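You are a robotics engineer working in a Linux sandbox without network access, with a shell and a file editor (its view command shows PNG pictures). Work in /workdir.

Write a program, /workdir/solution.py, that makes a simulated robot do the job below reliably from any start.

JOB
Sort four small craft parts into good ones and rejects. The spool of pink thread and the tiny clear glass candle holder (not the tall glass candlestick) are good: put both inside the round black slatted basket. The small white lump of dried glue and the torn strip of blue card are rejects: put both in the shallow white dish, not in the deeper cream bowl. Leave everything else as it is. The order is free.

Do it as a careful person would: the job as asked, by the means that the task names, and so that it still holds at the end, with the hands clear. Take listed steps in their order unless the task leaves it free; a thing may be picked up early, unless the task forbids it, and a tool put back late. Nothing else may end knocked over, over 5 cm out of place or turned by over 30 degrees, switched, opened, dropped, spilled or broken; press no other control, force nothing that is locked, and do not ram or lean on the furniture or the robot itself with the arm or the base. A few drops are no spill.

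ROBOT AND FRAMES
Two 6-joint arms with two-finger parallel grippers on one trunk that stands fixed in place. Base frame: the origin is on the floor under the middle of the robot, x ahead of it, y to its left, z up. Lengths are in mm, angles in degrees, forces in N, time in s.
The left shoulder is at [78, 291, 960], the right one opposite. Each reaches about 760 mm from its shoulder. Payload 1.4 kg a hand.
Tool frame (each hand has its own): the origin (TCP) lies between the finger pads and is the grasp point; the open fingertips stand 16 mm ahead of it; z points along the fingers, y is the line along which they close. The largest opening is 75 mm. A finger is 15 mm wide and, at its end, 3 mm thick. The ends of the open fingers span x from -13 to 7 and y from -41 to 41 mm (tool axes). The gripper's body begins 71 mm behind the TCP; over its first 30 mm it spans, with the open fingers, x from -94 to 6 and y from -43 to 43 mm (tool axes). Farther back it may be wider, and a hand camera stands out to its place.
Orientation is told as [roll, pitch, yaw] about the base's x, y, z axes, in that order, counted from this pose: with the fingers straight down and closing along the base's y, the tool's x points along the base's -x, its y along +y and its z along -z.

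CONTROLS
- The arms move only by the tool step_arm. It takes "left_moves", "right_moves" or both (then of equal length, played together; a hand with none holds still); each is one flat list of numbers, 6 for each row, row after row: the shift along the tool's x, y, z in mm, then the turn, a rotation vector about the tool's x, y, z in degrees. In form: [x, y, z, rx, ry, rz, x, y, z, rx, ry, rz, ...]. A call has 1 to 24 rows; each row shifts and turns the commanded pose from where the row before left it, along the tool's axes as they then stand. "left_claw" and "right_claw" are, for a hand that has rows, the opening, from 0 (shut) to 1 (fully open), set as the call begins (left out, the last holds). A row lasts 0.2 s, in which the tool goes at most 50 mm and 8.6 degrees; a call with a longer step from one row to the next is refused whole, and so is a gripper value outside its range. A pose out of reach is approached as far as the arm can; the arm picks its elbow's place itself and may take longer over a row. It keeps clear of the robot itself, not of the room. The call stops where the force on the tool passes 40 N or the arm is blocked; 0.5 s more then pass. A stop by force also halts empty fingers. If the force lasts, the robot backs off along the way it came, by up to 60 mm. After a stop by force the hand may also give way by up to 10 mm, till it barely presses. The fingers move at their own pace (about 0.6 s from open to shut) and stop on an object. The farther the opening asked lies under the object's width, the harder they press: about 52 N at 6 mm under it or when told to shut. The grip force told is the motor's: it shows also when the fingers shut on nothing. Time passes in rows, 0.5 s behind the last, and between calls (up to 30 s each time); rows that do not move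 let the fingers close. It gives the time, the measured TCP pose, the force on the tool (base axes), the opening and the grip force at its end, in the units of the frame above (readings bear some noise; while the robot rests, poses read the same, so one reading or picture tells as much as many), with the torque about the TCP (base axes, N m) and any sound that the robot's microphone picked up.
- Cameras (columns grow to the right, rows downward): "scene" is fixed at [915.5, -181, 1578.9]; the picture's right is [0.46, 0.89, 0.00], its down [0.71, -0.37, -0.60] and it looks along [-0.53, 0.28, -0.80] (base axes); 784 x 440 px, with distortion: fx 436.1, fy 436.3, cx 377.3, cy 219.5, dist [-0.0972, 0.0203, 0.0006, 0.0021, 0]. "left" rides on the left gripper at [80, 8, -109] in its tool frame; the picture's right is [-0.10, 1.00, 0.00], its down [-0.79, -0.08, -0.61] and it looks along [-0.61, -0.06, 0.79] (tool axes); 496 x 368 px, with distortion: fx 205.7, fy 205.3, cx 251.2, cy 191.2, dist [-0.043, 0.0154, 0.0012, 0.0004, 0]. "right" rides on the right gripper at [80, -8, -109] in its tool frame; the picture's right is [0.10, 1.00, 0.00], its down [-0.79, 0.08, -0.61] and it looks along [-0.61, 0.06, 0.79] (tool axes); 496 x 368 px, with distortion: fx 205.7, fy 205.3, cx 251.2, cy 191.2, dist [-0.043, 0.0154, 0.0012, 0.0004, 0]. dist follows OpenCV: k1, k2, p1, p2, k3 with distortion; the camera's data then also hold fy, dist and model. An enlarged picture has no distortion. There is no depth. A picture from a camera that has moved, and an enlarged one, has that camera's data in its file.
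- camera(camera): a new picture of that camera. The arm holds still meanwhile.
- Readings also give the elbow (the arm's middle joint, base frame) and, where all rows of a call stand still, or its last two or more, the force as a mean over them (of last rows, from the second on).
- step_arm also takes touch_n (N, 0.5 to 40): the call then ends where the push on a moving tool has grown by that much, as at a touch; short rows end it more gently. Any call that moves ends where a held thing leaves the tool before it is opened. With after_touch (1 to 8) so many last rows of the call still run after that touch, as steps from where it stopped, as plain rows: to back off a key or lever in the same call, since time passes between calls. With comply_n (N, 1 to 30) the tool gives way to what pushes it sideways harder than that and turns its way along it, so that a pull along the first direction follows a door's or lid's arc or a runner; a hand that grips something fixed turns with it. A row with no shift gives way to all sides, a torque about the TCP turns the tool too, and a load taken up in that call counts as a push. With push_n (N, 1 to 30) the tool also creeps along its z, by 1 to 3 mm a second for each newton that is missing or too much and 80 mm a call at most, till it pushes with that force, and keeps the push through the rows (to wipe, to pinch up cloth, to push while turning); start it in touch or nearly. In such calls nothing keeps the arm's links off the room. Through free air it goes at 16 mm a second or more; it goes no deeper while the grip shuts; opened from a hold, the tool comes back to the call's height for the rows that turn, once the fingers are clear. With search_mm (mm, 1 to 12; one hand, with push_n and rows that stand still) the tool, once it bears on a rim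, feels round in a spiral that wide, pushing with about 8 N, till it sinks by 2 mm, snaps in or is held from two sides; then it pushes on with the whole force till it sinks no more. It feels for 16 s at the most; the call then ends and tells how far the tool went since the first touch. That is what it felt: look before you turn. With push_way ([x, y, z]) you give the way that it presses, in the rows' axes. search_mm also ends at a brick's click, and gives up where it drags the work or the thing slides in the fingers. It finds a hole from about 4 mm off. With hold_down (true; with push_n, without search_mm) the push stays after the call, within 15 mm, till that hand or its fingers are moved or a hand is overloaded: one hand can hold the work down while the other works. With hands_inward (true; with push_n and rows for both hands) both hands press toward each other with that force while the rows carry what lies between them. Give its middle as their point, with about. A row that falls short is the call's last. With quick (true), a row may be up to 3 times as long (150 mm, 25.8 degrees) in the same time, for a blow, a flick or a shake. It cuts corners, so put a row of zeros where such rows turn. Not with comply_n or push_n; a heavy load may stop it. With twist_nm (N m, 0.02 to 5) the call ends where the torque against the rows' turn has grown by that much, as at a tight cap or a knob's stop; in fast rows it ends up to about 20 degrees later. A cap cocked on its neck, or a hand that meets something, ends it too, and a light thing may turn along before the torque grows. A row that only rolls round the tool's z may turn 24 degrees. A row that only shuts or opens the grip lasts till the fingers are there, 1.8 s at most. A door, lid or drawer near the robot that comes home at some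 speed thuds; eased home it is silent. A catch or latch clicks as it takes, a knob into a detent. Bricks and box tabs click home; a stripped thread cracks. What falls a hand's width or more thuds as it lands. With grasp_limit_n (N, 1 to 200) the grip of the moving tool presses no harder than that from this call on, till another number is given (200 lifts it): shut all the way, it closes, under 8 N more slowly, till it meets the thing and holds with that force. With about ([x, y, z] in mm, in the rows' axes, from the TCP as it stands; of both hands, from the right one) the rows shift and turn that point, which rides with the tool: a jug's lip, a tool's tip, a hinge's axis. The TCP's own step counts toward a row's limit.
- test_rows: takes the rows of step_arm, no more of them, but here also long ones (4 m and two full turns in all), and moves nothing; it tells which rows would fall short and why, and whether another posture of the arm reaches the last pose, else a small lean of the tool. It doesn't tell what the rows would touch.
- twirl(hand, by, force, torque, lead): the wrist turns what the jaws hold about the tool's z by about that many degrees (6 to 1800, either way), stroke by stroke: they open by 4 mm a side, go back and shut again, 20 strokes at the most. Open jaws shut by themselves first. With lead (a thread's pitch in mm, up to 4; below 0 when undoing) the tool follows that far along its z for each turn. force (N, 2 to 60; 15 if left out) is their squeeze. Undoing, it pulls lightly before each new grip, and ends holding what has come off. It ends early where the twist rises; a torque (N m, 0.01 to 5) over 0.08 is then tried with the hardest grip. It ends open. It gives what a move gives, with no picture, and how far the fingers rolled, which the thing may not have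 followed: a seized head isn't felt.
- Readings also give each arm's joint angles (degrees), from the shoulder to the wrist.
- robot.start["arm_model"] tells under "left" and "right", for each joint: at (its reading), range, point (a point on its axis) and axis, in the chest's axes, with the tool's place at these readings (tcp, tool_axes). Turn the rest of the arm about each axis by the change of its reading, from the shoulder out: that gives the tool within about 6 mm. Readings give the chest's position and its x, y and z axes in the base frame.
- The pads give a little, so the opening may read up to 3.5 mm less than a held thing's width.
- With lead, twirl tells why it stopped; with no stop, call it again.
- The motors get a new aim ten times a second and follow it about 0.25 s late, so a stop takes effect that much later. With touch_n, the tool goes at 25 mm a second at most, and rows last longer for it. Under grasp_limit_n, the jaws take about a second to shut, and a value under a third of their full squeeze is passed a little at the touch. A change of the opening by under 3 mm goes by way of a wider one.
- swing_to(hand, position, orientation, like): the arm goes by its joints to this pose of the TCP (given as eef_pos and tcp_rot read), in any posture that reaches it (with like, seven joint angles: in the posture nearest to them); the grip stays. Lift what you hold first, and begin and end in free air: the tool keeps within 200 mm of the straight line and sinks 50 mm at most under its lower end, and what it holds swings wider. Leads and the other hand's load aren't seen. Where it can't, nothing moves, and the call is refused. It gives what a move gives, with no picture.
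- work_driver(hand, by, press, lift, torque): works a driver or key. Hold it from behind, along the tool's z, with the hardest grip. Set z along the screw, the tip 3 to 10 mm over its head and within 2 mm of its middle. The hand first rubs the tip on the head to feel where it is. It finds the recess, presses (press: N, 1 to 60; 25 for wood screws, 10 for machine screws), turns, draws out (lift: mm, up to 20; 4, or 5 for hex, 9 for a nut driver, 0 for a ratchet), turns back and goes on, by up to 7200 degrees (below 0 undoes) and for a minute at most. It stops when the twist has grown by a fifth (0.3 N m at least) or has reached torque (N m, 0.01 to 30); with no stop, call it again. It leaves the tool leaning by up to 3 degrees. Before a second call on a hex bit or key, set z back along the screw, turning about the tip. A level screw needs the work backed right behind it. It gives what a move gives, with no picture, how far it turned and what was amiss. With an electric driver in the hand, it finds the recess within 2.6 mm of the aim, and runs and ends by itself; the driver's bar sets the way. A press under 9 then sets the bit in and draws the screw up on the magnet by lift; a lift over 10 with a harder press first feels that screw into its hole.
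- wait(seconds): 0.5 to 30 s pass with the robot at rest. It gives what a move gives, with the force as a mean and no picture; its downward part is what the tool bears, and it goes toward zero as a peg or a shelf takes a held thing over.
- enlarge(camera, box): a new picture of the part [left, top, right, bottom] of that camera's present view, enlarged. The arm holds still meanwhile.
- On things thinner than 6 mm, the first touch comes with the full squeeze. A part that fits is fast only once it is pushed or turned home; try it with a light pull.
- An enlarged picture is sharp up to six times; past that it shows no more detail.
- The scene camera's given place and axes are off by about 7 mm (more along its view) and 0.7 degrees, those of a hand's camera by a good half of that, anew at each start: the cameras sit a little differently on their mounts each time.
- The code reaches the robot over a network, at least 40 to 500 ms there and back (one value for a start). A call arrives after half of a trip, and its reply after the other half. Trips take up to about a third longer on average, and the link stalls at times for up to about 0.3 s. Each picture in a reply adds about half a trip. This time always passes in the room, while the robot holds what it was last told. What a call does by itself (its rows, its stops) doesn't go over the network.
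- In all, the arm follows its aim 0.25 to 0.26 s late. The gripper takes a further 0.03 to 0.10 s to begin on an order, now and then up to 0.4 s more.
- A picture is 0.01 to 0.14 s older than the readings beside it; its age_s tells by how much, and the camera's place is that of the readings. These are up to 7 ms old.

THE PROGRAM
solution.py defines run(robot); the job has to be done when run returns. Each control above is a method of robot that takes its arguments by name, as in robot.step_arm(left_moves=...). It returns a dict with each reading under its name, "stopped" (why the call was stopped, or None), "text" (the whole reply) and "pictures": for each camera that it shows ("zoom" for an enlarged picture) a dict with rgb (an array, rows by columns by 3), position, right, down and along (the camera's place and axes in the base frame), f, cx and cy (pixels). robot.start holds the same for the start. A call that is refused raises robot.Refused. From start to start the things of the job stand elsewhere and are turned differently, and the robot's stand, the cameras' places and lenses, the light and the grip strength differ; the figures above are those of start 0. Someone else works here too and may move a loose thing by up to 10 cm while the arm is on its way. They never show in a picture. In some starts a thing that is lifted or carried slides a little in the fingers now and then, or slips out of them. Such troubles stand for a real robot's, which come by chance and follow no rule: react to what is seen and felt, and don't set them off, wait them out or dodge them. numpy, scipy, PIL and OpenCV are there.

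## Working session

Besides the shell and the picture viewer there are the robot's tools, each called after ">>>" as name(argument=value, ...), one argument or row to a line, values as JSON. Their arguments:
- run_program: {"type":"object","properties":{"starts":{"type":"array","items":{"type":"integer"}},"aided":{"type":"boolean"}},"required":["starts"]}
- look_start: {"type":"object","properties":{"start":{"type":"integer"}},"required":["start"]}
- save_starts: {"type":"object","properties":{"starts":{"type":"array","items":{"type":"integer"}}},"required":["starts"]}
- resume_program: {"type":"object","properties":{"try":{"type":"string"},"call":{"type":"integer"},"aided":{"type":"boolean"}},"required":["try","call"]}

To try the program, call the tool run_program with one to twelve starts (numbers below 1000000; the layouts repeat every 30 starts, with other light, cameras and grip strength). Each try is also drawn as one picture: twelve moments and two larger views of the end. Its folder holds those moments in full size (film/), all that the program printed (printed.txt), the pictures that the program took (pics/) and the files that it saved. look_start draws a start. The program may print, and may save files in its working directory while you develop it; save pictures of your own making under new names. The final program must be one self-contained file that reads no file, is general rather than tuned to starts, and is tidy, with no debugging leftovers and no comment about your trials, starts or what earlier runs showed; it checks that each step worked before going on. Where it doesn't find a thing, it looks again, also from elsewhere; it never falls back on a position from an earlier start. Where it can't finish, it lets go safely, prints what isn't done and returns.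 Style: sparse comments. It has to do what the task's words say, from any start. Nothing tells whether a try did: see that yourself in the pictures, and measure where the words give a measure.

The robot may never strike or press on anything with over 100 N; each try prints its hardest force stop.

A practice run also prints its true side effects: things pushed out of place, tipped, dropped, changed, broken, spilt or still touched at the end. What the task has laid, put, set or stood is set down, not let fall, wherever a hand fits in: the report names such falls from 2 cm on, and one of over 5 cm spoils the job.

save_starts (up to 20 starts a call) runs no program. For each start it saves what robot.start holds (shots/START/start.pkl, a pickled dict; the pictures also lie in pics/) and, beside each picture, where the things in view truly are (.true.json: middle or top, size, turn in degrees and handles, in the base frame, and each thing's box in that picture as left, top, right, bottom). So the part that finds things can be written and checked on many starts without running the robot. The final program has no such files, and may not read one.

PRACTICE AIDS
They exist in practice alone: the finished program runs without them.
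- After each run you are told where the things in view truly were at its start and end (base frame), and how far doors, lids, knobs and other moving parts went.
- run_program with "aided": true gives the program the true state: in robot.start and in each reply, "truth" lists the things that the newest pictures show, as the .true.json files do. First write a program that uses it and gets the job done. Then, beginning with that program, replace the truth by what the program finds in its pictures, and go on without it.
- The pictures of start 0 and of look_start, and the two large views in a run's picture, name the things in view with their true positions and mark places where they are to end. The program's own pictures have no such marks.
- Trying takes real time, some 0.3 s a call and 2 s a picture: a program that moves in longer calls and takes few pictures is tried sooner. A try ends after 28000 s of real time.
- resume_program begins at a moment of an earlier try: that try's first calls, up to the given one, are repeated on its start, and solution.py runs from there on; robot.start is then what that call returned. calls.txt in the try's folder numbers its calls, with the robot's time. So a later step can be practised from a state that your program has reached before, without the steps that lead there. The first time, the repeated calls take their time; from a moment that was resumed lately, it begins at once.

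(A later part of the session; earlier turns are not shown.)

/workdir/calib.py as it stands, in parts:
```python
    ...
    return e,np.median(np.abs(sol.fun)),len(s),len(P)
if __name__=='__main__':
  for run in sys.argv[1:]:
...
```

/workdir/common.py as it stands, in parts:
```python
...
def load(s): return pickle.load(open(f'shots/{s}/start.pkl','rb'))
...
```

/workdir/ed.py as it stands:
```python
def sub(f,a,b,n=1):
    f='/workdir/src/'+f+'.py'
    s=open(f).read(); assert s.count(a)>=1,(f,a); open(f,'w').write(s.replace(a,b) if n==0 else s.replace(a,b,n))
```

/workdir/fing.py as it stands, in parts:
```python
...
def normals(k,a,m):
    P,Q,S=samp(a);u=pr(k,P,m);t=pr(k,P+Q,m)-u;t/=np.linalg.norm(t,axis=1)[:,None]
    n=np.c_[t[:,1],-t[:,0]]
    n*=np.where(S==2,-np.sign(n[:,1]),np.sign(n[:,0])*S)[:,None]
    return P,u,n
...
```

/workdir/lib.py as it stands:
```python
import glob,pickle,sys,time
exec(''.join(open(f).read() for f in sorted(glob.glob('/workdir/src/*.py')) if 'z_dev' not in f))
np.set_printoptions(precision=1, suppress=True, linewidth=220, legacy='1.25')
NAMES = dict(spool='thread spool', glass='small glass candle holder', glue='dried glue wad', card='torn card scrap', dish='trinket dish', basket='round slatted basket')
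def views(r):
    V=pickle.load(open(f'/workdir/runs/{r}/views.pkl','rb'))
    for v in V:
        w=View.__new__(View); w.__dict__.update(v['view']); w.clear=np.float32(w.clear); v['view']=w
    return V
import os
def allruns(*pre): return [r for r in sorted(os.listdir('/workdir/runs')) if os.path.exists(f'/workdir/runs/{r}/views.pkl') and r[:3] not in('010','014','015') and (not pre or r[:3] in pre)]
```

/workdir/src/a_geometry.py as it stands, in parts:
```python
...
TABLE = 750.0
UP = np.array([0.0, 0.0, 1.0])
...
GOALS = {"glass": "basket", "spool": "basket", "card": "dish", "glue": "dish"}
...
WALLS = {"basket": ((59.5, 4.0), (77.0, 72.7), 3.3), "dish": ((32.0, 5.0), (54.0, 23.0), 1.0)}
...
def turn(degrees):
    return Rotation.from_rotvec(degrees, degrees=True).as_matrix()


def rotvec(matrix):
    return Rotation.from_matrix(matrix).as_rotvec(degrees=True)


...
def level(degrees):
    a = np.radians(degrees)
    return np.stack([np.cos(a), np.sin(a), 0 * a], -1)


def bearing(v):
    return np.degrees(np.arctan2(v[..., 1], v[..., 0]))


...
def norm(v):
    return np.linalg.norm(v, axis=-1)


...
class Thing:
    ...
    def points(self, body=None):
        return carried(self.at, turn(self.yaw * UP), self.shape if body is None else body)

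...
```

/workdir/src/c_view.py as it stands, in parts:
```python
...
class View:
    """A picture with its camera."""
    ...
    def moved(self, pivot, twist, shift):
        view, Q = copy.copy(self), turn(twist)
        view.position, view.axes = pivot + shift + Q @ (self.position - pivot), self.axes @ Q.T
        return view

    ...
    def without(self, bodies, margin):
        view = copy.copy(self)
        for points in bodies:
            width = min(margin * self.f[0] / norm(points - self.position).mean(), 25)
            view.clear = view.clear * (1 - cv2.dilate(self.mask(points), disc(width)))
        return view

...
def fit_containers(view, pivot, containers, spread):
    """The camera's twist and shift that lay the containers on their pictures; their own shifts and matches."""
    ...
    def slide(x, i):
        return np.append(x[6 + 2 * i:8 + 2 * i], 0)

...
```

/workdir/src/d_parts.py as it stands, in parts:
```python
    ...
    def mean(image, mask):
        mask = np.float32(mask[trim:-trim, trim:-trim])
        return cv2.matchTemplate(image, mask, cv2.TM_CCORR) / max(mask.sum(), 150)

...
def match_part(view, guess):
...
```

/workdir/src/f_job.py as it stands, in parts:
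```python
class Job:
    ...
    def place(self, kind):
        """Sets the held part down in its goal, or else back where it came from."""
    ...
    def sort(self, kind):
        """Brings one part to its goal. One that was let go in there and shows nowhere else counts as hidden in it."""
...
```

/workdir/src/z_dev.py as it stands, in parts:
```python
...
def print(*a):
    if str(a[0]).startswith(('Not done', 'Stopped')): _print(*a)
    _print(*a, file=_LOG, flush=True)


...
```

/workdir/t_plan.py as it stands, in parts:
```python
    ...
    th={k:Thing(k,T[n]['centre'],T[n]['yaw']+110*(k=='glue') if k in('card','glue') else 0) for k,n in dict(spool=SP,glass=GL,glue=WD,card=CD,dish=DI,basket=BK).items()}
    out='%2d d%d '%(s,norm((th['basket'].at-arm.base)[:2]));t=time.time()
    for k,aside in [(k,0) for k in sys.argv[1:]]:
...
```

View /workdir/o1.png

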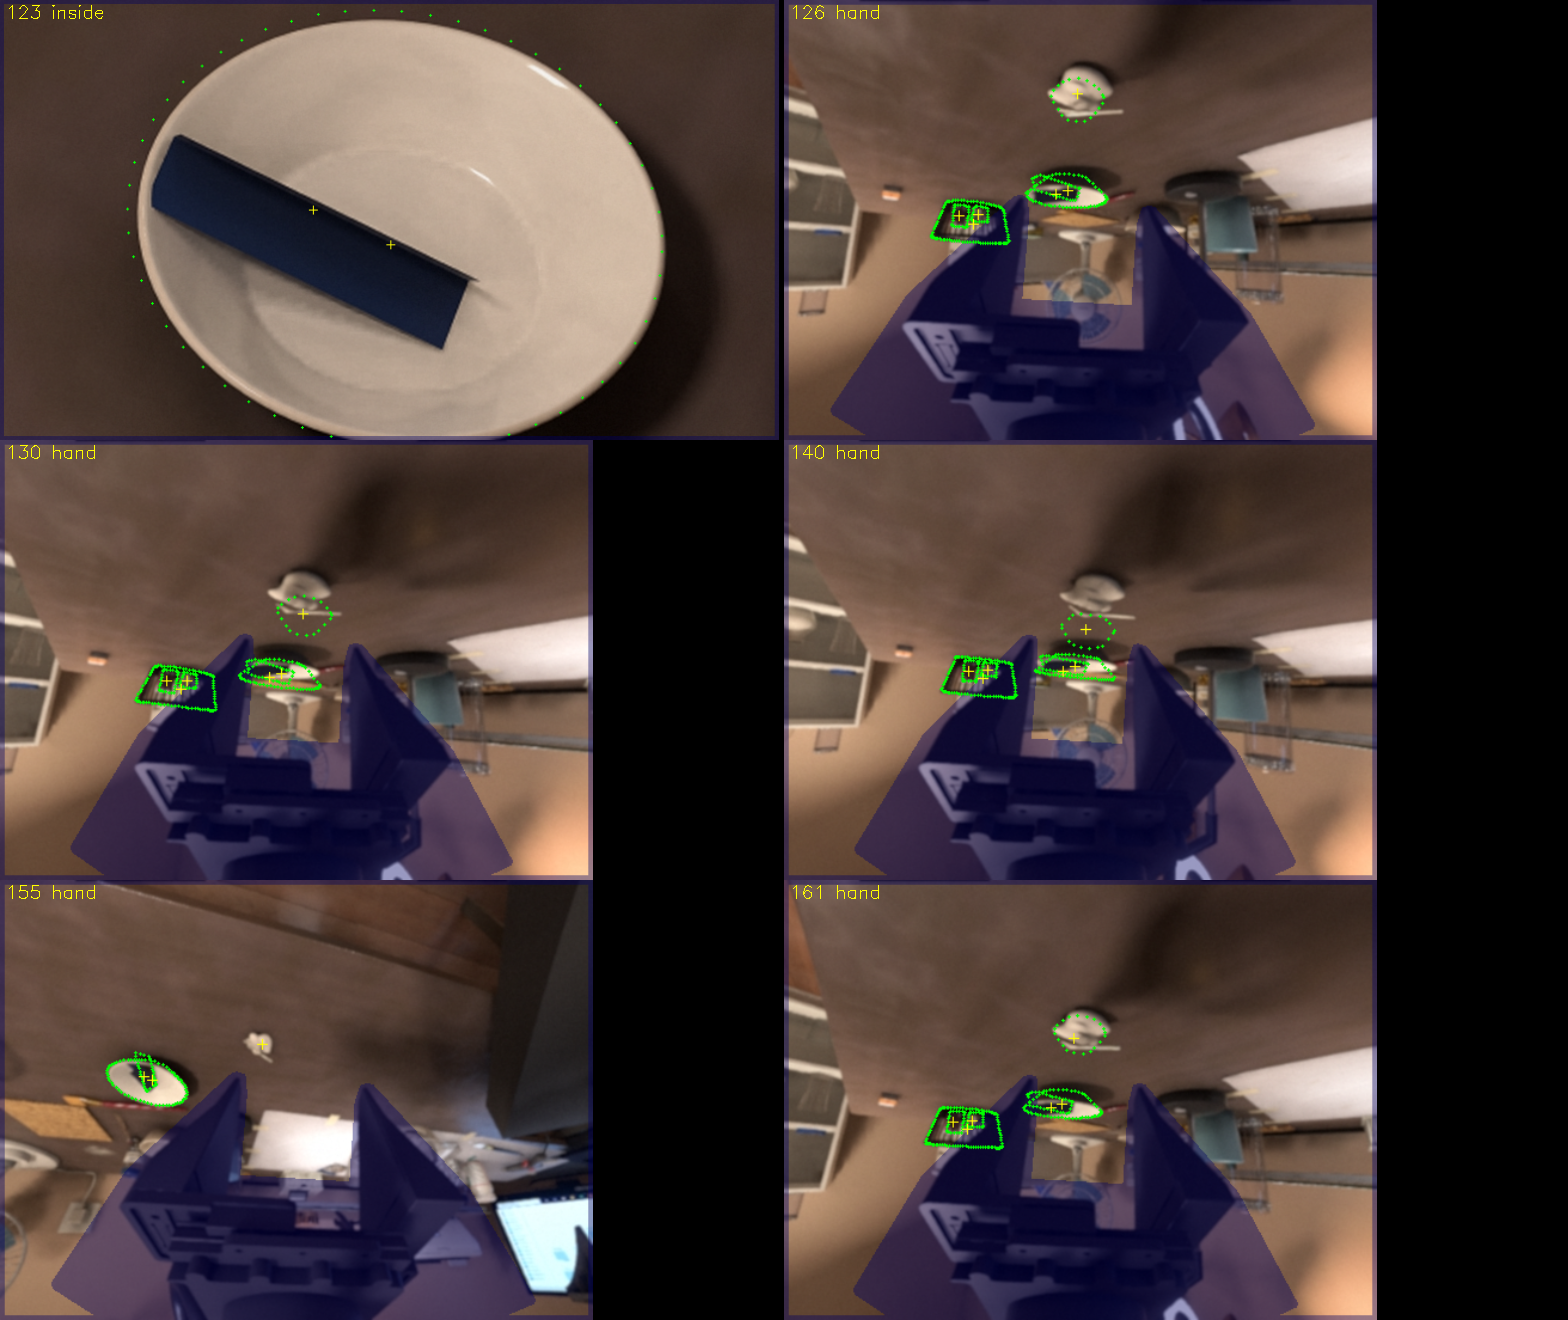

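View /workdir/o2.png

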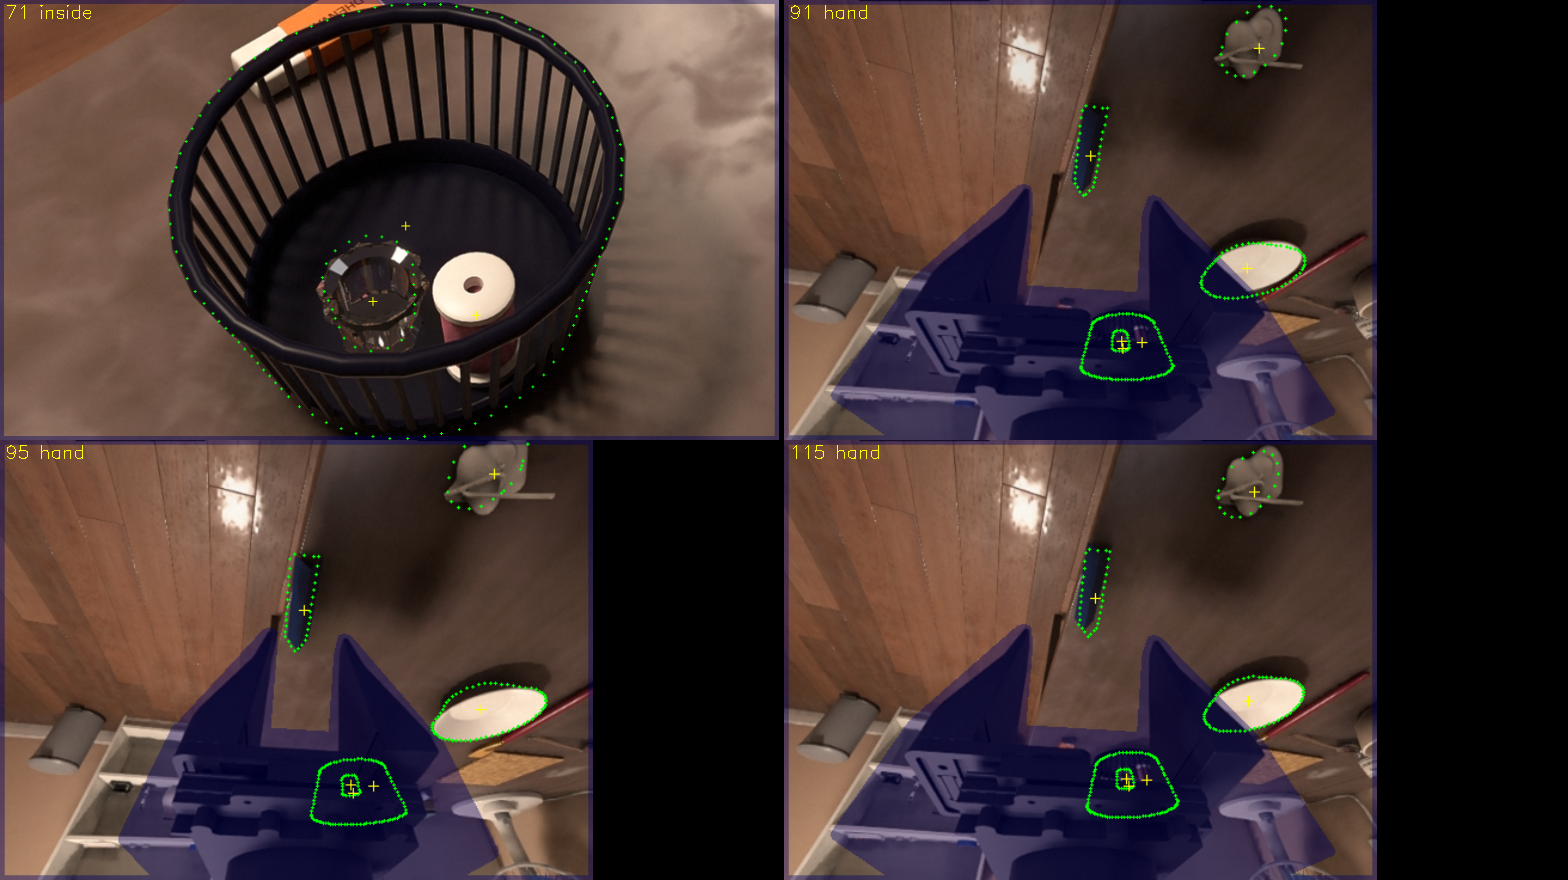

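```bash
cd /workdir && grep -l "left the tool" runs/*/dev.txt runs/*/printed.txt 2>/dev/null | while read f; do echo "== $f"; grep -B4 "left the tool" $f | cut -c1-200; done | head -90; grep -il buckl runs/*/*.txt | head; ls runs/017_start24; grep -h "^  picked" runs/01[1267]*/dev.txt | wc -l
```

```text
== runs/011_start2/dev.txt
  carried  #43 miss [-1.   0.3  4. ] cmd [ 1.  -0.3 -4. ] tips 63.8 F [-8.  -4.8 -0.3] gap 37.8 16.2 obj(tool) [-2.  -3.7 11.2] z 825.0 tilt 25
  look #44 match [ 0. 97.] twist [-2.9 -2.4  3. ] shift [-2.2  1.4 -0.5] mounts 3
fall 5
  MOVED torn card scrap [515.0, 48.0, 769.0] [516.0, 43.0, 770.0] call 48
  STOP call 48 stopped in row 2 (right hand): the held thing left the tool; the commanded pose is now the measured one
== runs/011_start5/dev.txt
  look #14 match [100.  96.] twist [-0.4  0.3  0.4] shift [-2.7  1.2  2.3] mounts 2
  down     #18 miss [ 0.5 -0.4  1.3] cmd [-2.7 -3.2 -9.9] tips 2.2 F [-1.2  1.2  4.8] gap 42.1 0.0 obj(tool) [ 0.4  0.5 10.8] z 759.0 tilt 0
  look #19 match [100.   0.] twist [ 0.1  0.3 -0.2] shift [-2.6  0.5  2.5] mounts 2
  shut     #20 miss [ 1.5 -1.7  1.6] cmd [ -3.7  -1.9 -10.2] tips 2.5 F [-2.9 -0.6  3.9] gap 16.3 6.4 obj(tool) [ 0.1 -3.1 11.2] z 759.0 tilt 0
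  STOP call 21 stopped in row 8 (right hand): the held thing left the tool; the commanded pose is now the measured one
== runs/012_start24/dev.txt
  look #54 match [ 0. 96.] twist [ 0.3 -1.9 -2.4] shift [-7.   8.1  4. ] mounts 5
  down     #58 miss [-0.   0.4  0.5] cmd [ -4.   -2.3 -11.7] tips 1.5 F [-3.6 -6.1  3.5] gap 63.9 0.0 obj(tool) [ 2.5 -0.3 13.5] z 756.0 tilt 19
  look #59 match [ 0. 64.] twist [ 0.3 -1.9 -2.4] shift [-7.   8.1  4. ] mounts 5
  shut     #60 miss [1.5 3.6 2.9] cmd [ -5.5  -5.5 -14.1] tips 3.9 F [-1.7 -2.5  4.1] gap 33.3 14.0 obj(tool) [ 4.5 -2.1 13.9] z 757.0 tilt 23
  STOP call 61 stopped in row 8 (right hand): the held thing left the tool; the commanded pose is now the measured one
--
  look #67 match [ 0. 96.] twist [ 0.4 -2.  -3.7] shift [-5.3 10.4  5.6] mounts 6
  down     #72 miss [0.2 0.3 2.6] cmd [ -2.2  -2.  -10.1] tips 3.5 F [-0.4  0.   4. ] gap 63.9 0.1 obj(tool) [ 3.4 -0.1 15.2] z 756.0 tilt 19
  look #73 match [ 0. 66.] twist [ 0.4 -2.  -3.7] shift [-5.3 10.4  5.6] mounts 6
  shut     #74 miss [1.3 2.3 2.7] cmd [ -3.3  -4.  -10.2] tips 3.6 F [-3.3 -4.4  2.7] gap 34.3 14.5 obj(tool) [ 5.  -0.6 13.3] z 757.0 tilt 21
  STOP call 75 stopped in row 8 (right hand): the held thing left the tool; the commanded pose is now the measured one
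--
  look #81 match [ 0. 97.] twist [ 0.3 -1.8 -4. ] shift [-4.5 11.3  5.8] mounts 7
  down     #86 miss [0.9 0.8 2.6] cmd [ -2.5  -2.2 -13.6] tips 3.6 F [2.8 3.  4. ] gap 64.3 0.1 obj(tool) [ 4.2  0.2 14.9] z 756.0 tilt 19
  look #87 match [ 0. 46.] twist [ 0.3 -1.8 -4. ] shift [-4.5 11.3  5.8] mounts 7
  shut     #88 miss [0.6 3.  2.7] cmd [ -2.2  -4.4 -13.7] tips 3.7 F [-3.  -3.4  3.2] gap 34.0 12.5 obj(tool) [ 4.6 -0.9 13.7] z 757.0 tilt 20
  STOP call 89 stopped in row 6 (right hand): the held thing left the tool; the commanded pose is now the measured one
== runs/012_start27/dev.txt
  down     #58 miss [-0.7 -1.  -2.6] cmd [-0.4 -1.1 -5.7] tips -1.8 F [-0.1  0.7  1.6] gap 42.0 0.0 obj(tool) [-0.9  1.3  7.2] z 759.0 tilt 0
  look #59 match [100.   0.] twist [-3.6  0.1  0.9] shift [  3.9  -0.2 -10.2] mounts 5
  shut     #60 miss [ 0.1 -0.4 -1.9] cmd [-1.2 -1.7 -6.4] tips -0.9 F [-3.7 -0.6  2. ] gap 8.8 3.5 obj(tool) [-0.3 -2.8  7.7] z 759.0 tilt 0
  lifted   #61 miss [-4.2 -1.6 -4.8] cmd [4.2 1.6 9.8] tips 39.2 F [-2.6 -1.  -2.8] gap 8.8 3.2 obj(tool) [-0.5 -2.8  9.1] z 798.0 tilt 1
  STOP call 62 stopped in row 3 (right hand): the held thing left the tool; the commanded pose is now the measured one
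--
  shut     #73 miss [ 1.2 -0.  -2.1] cmd [-1.8 -1.9 -5. ] tips -1.1 F [1.1 0.8 1.1] gap 15.2 5.7 obj(tool) [ 0.4 -2.1  7.4] z 759.0 tilt 0
  lifted   #74 miss [-4.7 -1.7 -5.1] cmd [ 4.7  1.7 10.1] tips 38.6 F [-0.2  0.7 -2.3] gap 14.6 3.9 obj(tool) [ 0.9 -2.3  9.2] z 797.0 tilt 1
  carried  #76 miss [ 1.4 -2.6  4.9] cmd [-1.4  2.6 -4.9] tips 66.0 F [-11.6  -6.9  -1.5] gap 14.6 3.7 obj(tool) [12.7  3.6 12.3] z 821.0 tilt 28
  look #77 match [  0. 100.] twist [-4.   0.3  1.4] shift [-0.5 -6.9 -9.9] mounts 6
  STOP call 79 stopped in row 15 (right hand): the held thing left the tool; the commanded pose is now the measured one
--
  down     #89 miss [0.6 0.6 5.9] cmd [ -3.4  -2.5 -23.6] tips 7.0 F [0.1 0.2 4.9] gap 41.6 0.1 obj(tool) [ 1.3 -2.8 14. ] z 769.0 tilt 4
  look #90 match [100. 100.] twist [-3.8  1.7  1.3] shift [ -1.1 -12.4  -9.2] mounts 6
  MOVED trinket dish [591.0, 60.0, 762.0] [592.0, 63.0, 762.0] call 91
  shut     #91 miss [1.4 1.2 2.5] cmd [ -4.2  -3.1 -20.2] tips 9.4 F [6.7 4.2 2.9] gap 14.4 5.6 obj(tool) [-0.7  1.4 11.5] z 770.0 tilt 8
  STOP call 92 stopped in row 6 (right hand): the held thing left the tool; the commanded pose is now the measured one
== runs/012_start29/dev.txt
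  look #88 match [ 0. 97.] twist [-3.8  0.5  0.5] shift [ 0.3 -6.3 -5.7] mounts 7
  down     #92 miss [-1.7 -0.7 -0.9] cmd [-0.1 -1.5 -9.7] tips -0.0 F [0.3 0.9 3.1] gap 64.0 0.1 obj(tool) [-0.4 -1.1 12.8] z 756.0 tilt 19
  look #93 match [0. 0.] twist [-3.8  0.5  0.5] shift [ 0.3 -6.3 -5.7] mounts 7
  shut     #94 miss [ 0.1  0.7 -0.8] cmd [-1.9 -2.9 -9.8] tips 0.1 F [-2.1 -3.2  2.8] gap 33.7 9.3 obj(tool) [-1.3 -5.3 13.5] z 756.0 tilt 21
  STOP call 95 stopped in row 7 (right hand): the held thing left the tool; the commanded pose is now the measured one
--
  look #101 match [ 0. 97.] twist [-4.1  1.3 -0.5] shift [-0.3 -1.6 -0.7] mounts 7
  down     #106 miss [0.4 1.3 3.7] cmd [ -3.5  -3.  -14.2] tips 4.7 F [2.6 2.6 5.5] gap 64.4 0.1 obj(tool) [ 4.2 -0.4 15.9] z 756.0 tilt 19
  look #107 match [0. 0.] twist [-4.1  1.3 -0.5] shift [-0.3 -1.6 -0.7] mounts 7
  shut     #108 miss [1.9 3.3 3.8] cmd [ -5.   -5.  -14.3] tips 4.7 F [-1.8 -1.4  4.3] gap 34.2 9.5 obj(tool) [ 3.8 -8.9 16.2] z 756.0 tilt 20
  STOP call 109 stopped in row 7 (right hand): the held thing left the tool; the commanded pose is now the measured one
== runs/012_start3/dev.txt
  look #79 match [100.  82.] twist [ 1.4  4.2 -0.2] shift [-6.  -9.3 -7.1] mounts 7
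  down     #84 miss [ 0.2  0.6 -2. ] cmd [-0.2 -2.3 -3.1] tips -1.2 F [ 2.2  2.3 -1.1] gap 63.8 0.0 obj(tool) [ 1.1 -0.3 11. ] z 756.0 tilt 19
  look #85 match [100.   0.] twist [ 2.2  4.  -0.5] shift [-5.8 -9.6 -6.2] mounts 7
  shut     #86 miss [ 0.6 -0.6 -2.3] cmd [-0.6 -1.1 -2.8] tips -1.4 F [-0.5  0.7  1.6] gap 37.2 12.7 obj(tool) [ 1.5 -2.  10.5] z 756.0 tilt 19
  STOP call 87 stopped in row 4 (right hand): the held thing left the tool; the commanded pose is now the measured one
== runs/013_start0/dev.txt
T r 497 tilt 20 rel 104 z 0.3 0.1 F 2.3 [-0.  -0.1 12.3] [ 1.1 -2.3 11.8] turn -1 gap 35.7 35.7 up 776.0 20 OK
  look #143 match [0. 0.] twist [-2.1 -0.5 -2.3] shift [-1.7 -3.6 -4.6] mounts 7
T r 499 tilt 35 rel 113 z 1.0 0.4 F 1.1 [ 2.2  0.6 12.6] [ 2.2 -0.9 12.3] turn 1 gap 36.3 36.3 up 776.0 20 OK
  look #161 match [0. 0.] twist [-2.1 -0.5 -2.3] shift [-1.7 -3.6 -4.6] mounts 8
  STOP call 169 stopped in row 5 (right hand): the held thing left the tool; the commanded pose is now the measured one
--
T r 516 tilt 35 rel 36 z 51.1 50.8 F -0.2 [31.5 -2.9 53.6] [33.2 -2.8 55.2] turn 0 gap 0.0 0.0 up 756.0 19 FAIL
  look #258 match [ 0. 93.] twist [-1.1 -0.7 -2. ] shift [-1.7 -3.7 -3. ] mounts 13
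T r 516 tilt 9 rel 78 z 2.3 2.2 F 1.3 [ 0.5  0.3 13.2] [ 0.9 -2.  13.1] turn 1 gap 33.4 33.4 up 784.0 20 OK
  look #275 match [100.  93.] twist [-0.6 -0.7 -2. ] shift [-0.3 -4.2 -2.7] mounts 14
  STOP call 284 stopped in row 6 (right hand): the held thing left the tool; the commanded pose is now the measured one
== runs/013_start24/dev.txt
  look #6 match [100. 100.] twist [-0.7 -3.3 -3.2] shift [-7.7 10.6  6.1] mounts 1
  look #8 match [ 0. 94.] twist [ 0.1 -2.1 -3.3] shift [-4.6 10.   4.3] mounts 2
  STOP call 17 stopped in row 4 (right hand): the held thing left the tool; the commanded pose is now the measured one
--
T r 607 tilt 35 rel -123 z 4.1 2.0 F 4.3 [ 4.3  0.2 12.9] [ 5.8 -1.9 10.2] turn 2 gap 33.0 33.0 up 777.0 20 OK
  look #112 match [ 0. 97.] twist [ 0.5 -2.1 -4. ] shift [-4.7 10.3  4.8] mounts 8
T r 609 tilt 30 rel -139 z 3.0 3.0 F 2.7 [ 3.9 -0.2 14.3] [ 3.9 -0.9 14.1] turn 0 gap 34.7 34.7 up 772.0 17 OK
  look #129 match [ 0. 96.] twist [ 0.3 -2.  -3.8] shift [-5.9 11.2  4.2] mounts 9
  STOP call 138 stopped in row 6 (right hand): the held thing left the tool; the commanded pose is now the measured one
== runs/013_start3/dev.txt
  look #6 match [100. 100.] twist [ 2.   4.1 -1.8] shift [-4.5 -6.9  0.8] mounts 0
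calls.txt
dev.txt
film
film.png
pics
printed.txt
solution.py
views.pkl
35
```

```bash
cd /workdir && for s in 3 5 19 24 27; do echo == $s; grep -E "^  look|^PICK" runs/017_start$s/dev.txt | sed -e 's/^PICK \([a-z]*\).*/\1/' -e "s/'basket'/B/; s/'dish'/D/; s/mounts//; s/  look//; s/twist//; s/shift//" | cut -c1-80; done
```

```text
== 3
 #9 [B, D]  [ 2.1  4.1 -1.7]  [-4.  -7.8  0.6]  0
glass
 #11 [B, D]  [2.2 3.7 0.5]  [-3.4 -7.3 -7.6]  1
 #15 [B, D]  [2.3 3.4 0.5]  [-2.7 -8.3 -8.6]  1
 #23 [B]  [ 2.3  4.  -0.4]  [-0.3 -6.4 -9.3]  1
spool
 #46 [B, D]  [2.8 3.  0.5]  [-4.7 -6.8 -6.8]  2
 #49 [B, D]  [2.4 3.5 0.2]  [-6.2 -7.7 -5.4]  2
 #53 [B, D]  [2.4 3.5 0.5]  [-6.3 -9.3 -5. ]  2
 #62 [B]  [2.2 2.7 0.4]  [-2.3 -5.7 -9.7]  2
card
 #85 [B, D]  [ 2.6  2.2 -2.7]  [-1.4 -6.4 -7.7]  2
 #89 [B, D]  [ 2.1  2.2 -3.3]  [ 0.2 -7.4 -7.4]  2
 #100 [D]  [ 1.8  4.  -3. ]  [  0.9 -13.2  -8.6]  2
glue
 #117 [B, D]  [ 1.9  3.9 -2.7]  [-1.1 -8.6 -5.3]  3
 #121 [D]  [ 0.3  2.5 -1.6]  [-3.5 -9.8 -2. ]  3
 #131 [D]  [ 0.3  4.3 -2.8]  [ -1.3 -14.4  -7.8]  3
== 5
 #11 [B, D]  [-0.3 -0.   0.3]  [-2.4 -1.  -0.1]  1
glass
 #13 [B, D]  [-0.9  0.3  0.7]  [ 1.  -4.7 -0.3]  2
 #17 [B, D]  [-0.9  0.1  0.9]  [ 1.9 -4.8 -0.7]  2
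 #26 [B]  [-0.2  0.7  1. ]  [-0.6 -0.6 -0.9]  2
spool
 #50 [B, D]  [-0.4 -0.1  0.7]  [-1.9 -3.6 -0.6]  3
 #54 [B, D]  [-0.2 -0.3  0.8]  [-1.7 -5.6 -1. ]  3
 #63 [B]  [-0.6  0.7  1.5]  [ 0.3 -1.3 -1.6]  3
card
 #85 [B, D]  [-0.4  0.7  0.4]  [1.5 1.  0.6]  4
 #88 [B]  [-0.   0.1  0.8]  [-1.2  0.8  0.1]  4
 #92 [B]  [-0.1 -0.1  0.9]  [-1.   0.8  0.4]  4
 #102 [D]  [-0.9  0.1  1.2]  [ 1.8 -5.7 -2.5]  4
glue
 #120 [D]  [-0.6  0.4  0.9]  [ 0.9 -6.7 -2.5]  4
 #124 [D]  [-0.4  0.4  1. ]  [ 0.5 -6.8 -1.8]  4
 #135 [D]  [-0.6 -0.1  1.1]  [ 0.8 -4.6 -2.7]  4
== 19
 #18 [B]  [-2.7  2.7 -3.1]  [ 0.8 -6.9 -6.3]  1
 #20 [B, D]  [-1.4  3.1 -2.8]  [-4.5 -4.3 -8.2]  1
glass
 #22 [B]  [-0.5  3.5 -1.9]  [ -5.   -5.7 -14.1]  2
 #26 [B]  [-0.4  3.3 -1.8]  [ -2.9 -10.1 -13.5]  2
 #34 [B]  [-0.6  4.8 -1.5]  [ -1.4  -8.2 -18.5]  2
spool
 #54 [B, D]  [-1.3  3.2 -2.2]  [ -2.2  -5.8 -14.3]  3
 #58 [B, D]  [-1.2  3.2 -2.2]  [ -2.3  -6.7 -14. ]  3
 #61 [B, D]  [-0.9  3.5 -2. ]  [ -2.9  -6.3 -13.9]  3
 #65 [B]  [-1.   3.6 -2. ]  [ -3.   -6.8 -12.8]  3
 #73 [B]  [-0.9  4.6 -1.3]  [ -3.6  -8.1 -19.1]  3
card
 #94 [B, D]  [ 0.1  2.7 -2.7]  [ -3.6  -5.8 -10.5]  4
 #98 [B, D]  [-0.3  2.8 -2.9]  [-2.9 -5.7 -8. ]  4
card
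 #126 [B, D]  [-1.2  3.3 -3. ]  [-3.9 -7.7 -8.3]  5
 #130 [B, D]  [-1.2  3.5 -2.9]  [ -1.5 -10.1  -8.1]  5
 #140 [B, D]  [-3.   2.2 -1.6]  [  4.9 -11.9 -13. ]  5
glue
 #159 [D]  [-2.8  3.1 -1. ]  [  3.1 -16.2  -9.7]  6
 #163 [D]  [-2.7  3.2 -1.5]  [  3.6 -17.1  -8.7]  6
 #174 [B, D]  [-2.   2.6 -2.7]  [  9.7  -9.  -14.5]  6
== 24
 #7 [B, D]  [-0.8 -3.1 -3. ]  [-8.3 13.   6.4]  1
glass
 #9 [B, D]  [ 0.4 -2.7 -3.7]  [-8.  11.3  5. ]  2
 #13 [B]  [ 0.8 -2.8 -3.7]  [-11.1  10.9   5.3]  2
 #23 [B]  [ 1.7 -3.  -4.7]  [-12.3   5.9  10.8]  2
spool
 #42 [B, D]  [ 1.1 -3.6 -4.9]  [-16.6   7.4   5.9]  3
 #46 [B]  [ 1.  -2.4 -3.2]  [-15.5   5.5   8. ]  3
 #54 [B]  [ 1.6 -2.9 -2.3]  [-16.7   6.5  10.7]  3
card
 #73 [B, D]  [-0.2 -3.3 -3.1]  [-9.8  7.9  6.2]  3
 #77 [B, D]  [-0.3 -3.3 -3. ]  [-8.9  6.2  6.6]  3
card
 #101 [B, D]  [ 0.6 -3.1 -3. ]  [-10.6   8.3   6.8]  4
 #105 [B, D]  [ 0.7 -3.5 -3. ]  [-11.    4.8   6.6]  4
glue
 #126 [B]  [ 1.4 -3.3 -2.1]  [-9.5 10.7  5.1]  5
 #130 [B, D]  [-2.  -2.8 -1.6]  [-9.8  8.8 -9.4]  5
 #133 [B]  [ 0.6 -4.4 -1.2]  [-5.6  8.5 -1.3]  5
 #136 [B]  [ 1.8 -3.9 -1.5]  [-6.8 10.3  2.2]  5
 #140 [B, D]  [-0.1 -5.8 -1.8]  [-16.4  12.1 -15.8]  5
 #155 [D]  [ 0.3 -4.5 -2.5]  [ -1.9  12.5 -11.3]  5
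glue
 #157 [B]  [ 2.3 -5.6 -2.2]  [-7.2 11.6 -4. ]  6
 #161 [B]  [ 1.9 -5.  -2.3]  [-11.   15.2  -2.4]  6
 #170 [B, D]  [ 0.3 -2.1 -3.1]  [-11.7   9.3   6.2]  6
== 27
 #9 [B, D]  [-4.1  0.8  0.7]  [-6.  -9.7 -1.6]  0
glass
 #11 [B, D]  [-4.4  1.1  0.4]  [-1.6 -9.  -7.4]  1
 #15 [B]  [-4.7  1.2  0.1]  [-2.8 -9.5 -6. ]  1
 #24 [B]  [-2.3  2.7 -1.1]  [ -4.4 -10.5 -12.1]  1
spool
 #46 [B, D]  [-3.2  1.7  0.3]  [ 0.2 -4.3 -9.1]  2
 #50 [B]  [-3.   1.4  1.8]  [ 2.  -5.5 -8.9]  2
 #59 [B]  [-3.6  1.7  2. ]  [  0.2  -7.5 -11.9]  2
card
 #81 [B, D]  [-3.3  0.9  1.5]  [ 1.3 -3.6 -9. ]  3
 #85 [B, D]  [-3.4  1.4  1.3]  [ 0.9 -4.9 -5.4]  3
 #95 [B, D]  [-4.1  0.7  0.7]  [  0.3 -10.   -9.9]  3
glue
 #113 [B, D]  [-3.9 -0.3  1.3]  [ 2.8 -8.8 -7. ]  4
 #117 [B, D]  [-4.  -0.2  1.6]  [ 2.  -9.6 -6.2]  4
 #127 [B, D]  [-4.4  0.9  1.1]  [-1.4 -6.3 -8.9]  4
```

```bash
cd /workdir && cat > t_reg0.py <<'E'
# cache raw hand views + part rays for replays
from lib import *
import re
out={}
for r in allruns(*sys.argv[1:]):
    V=views(r); L=[l for l in open(f'runs/{r}/dev.txt') if l.startswith('  look')]
    H=[i for i,v in enumerate(V) if v['tag']=='hand']; assert len(H)==len(L),(r,len(H),len(L))
    seq=[]
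    for i,l in zip(H,L):
        v=V[i]; w=v['view']
        shift=np.array([float(x) for x in l.split('shift [')[1].split(']')[0].split()])+v['offset']
        twist=rotvec((w.stated.T@w.axes).T)
        p=v['pose'][0]-shift
        raw=w.moved(v['pose'][0],-twist,-shift)
        off=seq[0]['off'] if seq else v['offset']
        e=dict(raw=raw,p=p,R=turn(-twist)@v['pose'][1],call=v['call'],held=v['held'],off=off,truth=v['truth'],sorted=v['sorted'],ray=None,kind=v['kind'],gap=v['gap'])
        if i+1<len(V) and V[i+1]['tag']=='close':
            k=v['kind']; t=v['truth'][NAMES[k]]; c=V[i+1]['view']
            best=None
            for d in (0,-18,18):
                g=Thing(k,t['centre']+off+d*level(bearing(t['centre']-c.position)))
                m=match_part(c,g); best=m if best is None or m.score>best.score else best
            if best.score>0.6 and t['centre'][2]<775:
                mid=best.at+best.shape[:,2].mean()*UP
                e['ray']=w.axes@(mid-w.position); e['z']=mid[2]
        seq.append(e)
    out[r]=seq; print(r,len(seq),sum(e['ray'] is not None for e in seq))
for seq in out.values():
    for e in seq: e['raw']=e['raw'].__dict__
pickle.dump(out,open('reg.pkl','wb'))
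E
time python3 t_reg0.py 016 017
```

```text
016_start0 20 9
016_start9 23 10
017_start15 35 24
017_start19 18 12
017_start24 20 14
017_start27 13 8
017_start3 14 9
017_start5 14 9
real	0m35.914s
user	0m34.209s
sys	0m1.163s
```

```bash
cd /workdir && python3 - <<'E'
from ed import sub
sub('c_view','''            gaps = np.concatenate([((place(y, i, P) - edges) * n).sum(1) for i, P, n, edges in found])
            return np.concatenate([np.sign(gaps) * np.sqrt(np.log1p((gaps / (0.3 * reach)) ** 2)), y / spread])
''','''            gaps = [((place(y, i, P) - edges) * n).sum(1) / (0.3 * reach) for i, P, n, edges in found]
            return np.concatenate([np.sign(g) * np.sqrt(np.log1p(g * g) * min(TRUST / len(g), 1)) for g in gaps] + [y / spread])
''')
sub('c_view','''            return points - slide(x, i), normals
''','''            sharp = points[:, 2] > TABLE + (RIM if containers[i].kind == "dish" else -1)
            return points[sharp] - slide(x, i), normals[sharp]
''')
sub('a_geometry','SCALE = 1.5\n','SCALE = 1.5\nTRUST, RIM = 1000, -1\n')
E
cat > t_reg.py <<'E'
import lib
from lib import *
from multiprocessing import Pool
D=pickle.load(open('reg.pkl','rb'))
def replay(a):
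    r,(trust,rim,maskin,turning,shifting,centre)=a
    lib.TRUST,lib.RIM=trust,rim
    twist=np.zeros(3);shift=np.zeros(3);reg=False;errs=[];hist=[];nm=0
    for e in D[r]:
        w=View.__new__(View);w.__dict__.update(e['raw'])
        if centre=='median' and hist: twist,shift=np.median(hist,0).reshape(2,3)
        if centre=='near' and hist:
            W=1/(60**2+norm(np.array(P)-e['p'])**2); twist,shift=np.average(hist,0,W).reshape(2,3)
        v=w.moved(e['p'],twist,shift)
        C=[Thing(k,e['truth'][NAMES[k]]['centre']+e['off']) for k in WALLS]
        if maskin:
            S=[Thing(k,e['truth'][NAMES[k]]['centre']+e['off'],e['truth'][NAMES[k]]['yaw'],floor=6).points() for k in e['sorted'] if GOALS[k]=='dish']
            v=v.without(S,2)
        t,s,sl=(turning,[shifting]*3,1.5) if reg else (3,[14,14,6],4)
        pivot=e['p']+shift
        tw,sh,_,m=fit_containers(v,pivot,C,[t]*3+s+[sl]*4)
        nm+=(m>0.75).sum()
        if (m>0.75).any():
            twist,shift=rotvec(turn(tw)@turn(twist)),shift+sh; v=v.moved(pivot,tw,sh)
            reg|=(m>0.75).all()
            if reg:
                if not hist: P=[]
                hist.append([*twist,*shift]);P.append(e['p'])
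        if e['ray'] is not None:
            d=e['ray']@v.axes; at=v.position+d*(e['z']-v.position[2])/d[2]
            err=at-e['truth'][NAMES[e['kind']]]['centre']-e['off']; h=bearing(d)
            errs.append((err@level(h),err@level(h+90)))
    return errs,nm
if __name__=='__main__':
  with Pool(2) as pool:
    for cfg in eval(sys.argv[1]):
        res=pool.map(replay,[(r,cfg) for r in D]); E=np.vstack([x[0] for x in res])
        print(cfg,'matches',sum(x[1] for x in res),'range mean %.1f rms %.1f'%(E[:,0].mean(),np.sqrt((E[:,0]**2).mean())),np.sort(np.abs(E[:,0]))[::-1][:6],'side rms %.1f'%np.sqrt((E[:,1]**2).mean()),np.sort(np.abs(E[:,1]))[::-1][:4],flush=True)
E
time OMP_NUM_THREADS=1 python3 t_reg.py "[(1000,-1,0,1.8,3.5,'last'),(1000,20,0,1.8,3.5,'last'),(1000,20,1,1.8,3.5,'last'),(20,20,1,1.8,3.5,'last'),(20,20,1,1.2,3.5,'near'),(20,20,0,1.2,3.5,'near'),(20,-1,0,1.2,3.5,'near'),(8,20,1,1.2,3.5,'near'),(20,20,1,1.2,3.5,'median'),(50,20,1,1.2,3,'near')]"
```

```text
(1000, -1, 0, 1.8, 3.5, 'last') matches 231 range mean -1.1 rms 3.2 [10.9  9.8  7.4  7.4  6.   5.5] side rms 2.5 [6.4 6.3 6.  5.5]
(1000, 20, 0, 1.8, 3.5, 'last') matches 242 range mean -0.5 rms 2.8 [7.9 6.6 5.5 5.2 5.2 4.3] side rms 2.1 [6.3 6.1 5.8 5.1]
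(1000, 20, 1, 1.8, 3.5, 'last') matches 242 range mean -0.5 rms 2.8 [7.9 6.6 5.5 5.2 5.2 4.6] side rms 2.1 [6.3 6.1 5.8 5.1]
(20, 20, 1, 1.8, 3.5, 'last') matches 243 range mean -0.3 rms 2.3 [4.6 4.6 4.2 3.9 3.8 3.7] side rms 2.0 [6.7 6.2 5.2 4.7]
(20, 20, 1, 1.2, 3.5, 'near') matches 243 range mean -0.1 rms 1.9 [4.7 4.6 3.9 3.9 3.8 3.7] side rms 2.3 [6.7 6.5 6.4 5.7]
(20, 20, 0, 1.2, 3.5, 'near') matches 243 range mean -0.1 rms 1.9 [4.7 4.6 3.9 3.9 3.8 3.7] side rms 2.3 [6.7 6.5 6.4 5.7]
(20, -1, 0, 1.2, 3.5, 'near') matches 231 range mean -0.4 rms 2.0 [5.1 4.1 4.  4.  3.9 3.9] side rms 2.2 [6.6 6.5 6.4 5.4]
(8, 20, 1, 1.2, 3.5, 'near') matches 243 range mean 0.3 rms 1.8 [5.1 4.5 3.9 3.5 3.5 3.3] side rms 2.4 [7.4 7.  6.8 6.8]
(20, 20, 1, 1.2, 3.5, 'median') matches 243 range mean 0.1 rms 1.9 [5.4 5.1 4.  3.8 3.6 3.5] side rms 2.1 [7.  6.5 5.5 5.2]
(50, 20, 1, 1.2, 3, 'near') matches 242 range mean -0.2 rms 2.1 [4.9 4.6 4.6 4.3 4.2 4. ] side rms 2.4 [6.8 6.7 6.5 6.4]
numpy/_core/fromnumeric.py:3860: RuntimeWarning: Mean of empty slice.
  return _methods._mean(a, axis=axis, dtype=dtype,
numpy/_core/_methods.py:144: RuntimeWarning: invalid value encountered in scalar divide
  ret = ret.dtype.type(ret / rcount)
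numpy/_core/fromnumeric.py:3860: RuntimeWarning: Mean of empty slice.
  return _methods._mean(a, axis=axis, dtype=dtype,
numpy/_core/_methods.py:144: RuntimeWarning: invalid value encountered in scalar divide
  ret = ret.dtype.type(ret / rcount)

real	1m55.809s
user	3m42.263s
sys	0m2.048s
```

```bash
cd /workdir && OMP_NUM_THREADS=1 python3 -W error t_reg.py "[(20,20,0,1.5,3.5,'last')]" 2>&1 | grep -B1 -A3 "<string>" | head -30; python3 - <<'E'
import glob
L=''.join(open(f).read() for f in sorted(glob.glob('/workdir/src/*.py')) if 'z_dev' not in f).splitlines()
for i,l in enumerate(L):
    if 'np.median' in l: print(i+1,l[:130])
E
```

```text
              ~~~~~~~~~~~~~~^^^^^^^^^^^^^^^^^^^^^^^^^^
  File "<string>", line 544, in fit_containers
  File "<string>", line 481, in align
  File "<string>", line 538, in outline
  File "<string>", line 432, in outline
    return _ureduce(a, func=_median, keepdims=keepdims, axis=axis, out=out,
                    overwrite_input=overwrite_input)
432         return here, normals * np.sign(np.median(((self.project(here) - uv.mean(0)) * normals).sum(1)))
565     relief = blur(view.relief(kind, np.median(norm(spots - view.position))), 1.0)
580             red, _, blue = (np.median(colours, axis=0) if len(colours) else np.zeros(3)) + 10.0
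609     grey = np.where(seen, patch.rgb[..., 1], np.median(patch.rgb[..., 1][seen])).astype(np.uint8)
711         spool = (signs["pink"] > 0.5) | (red > np.median(red[bottom > 0]) + 1.2)
882             view.position += R @ np.median(self.mounts, axis=0)
```

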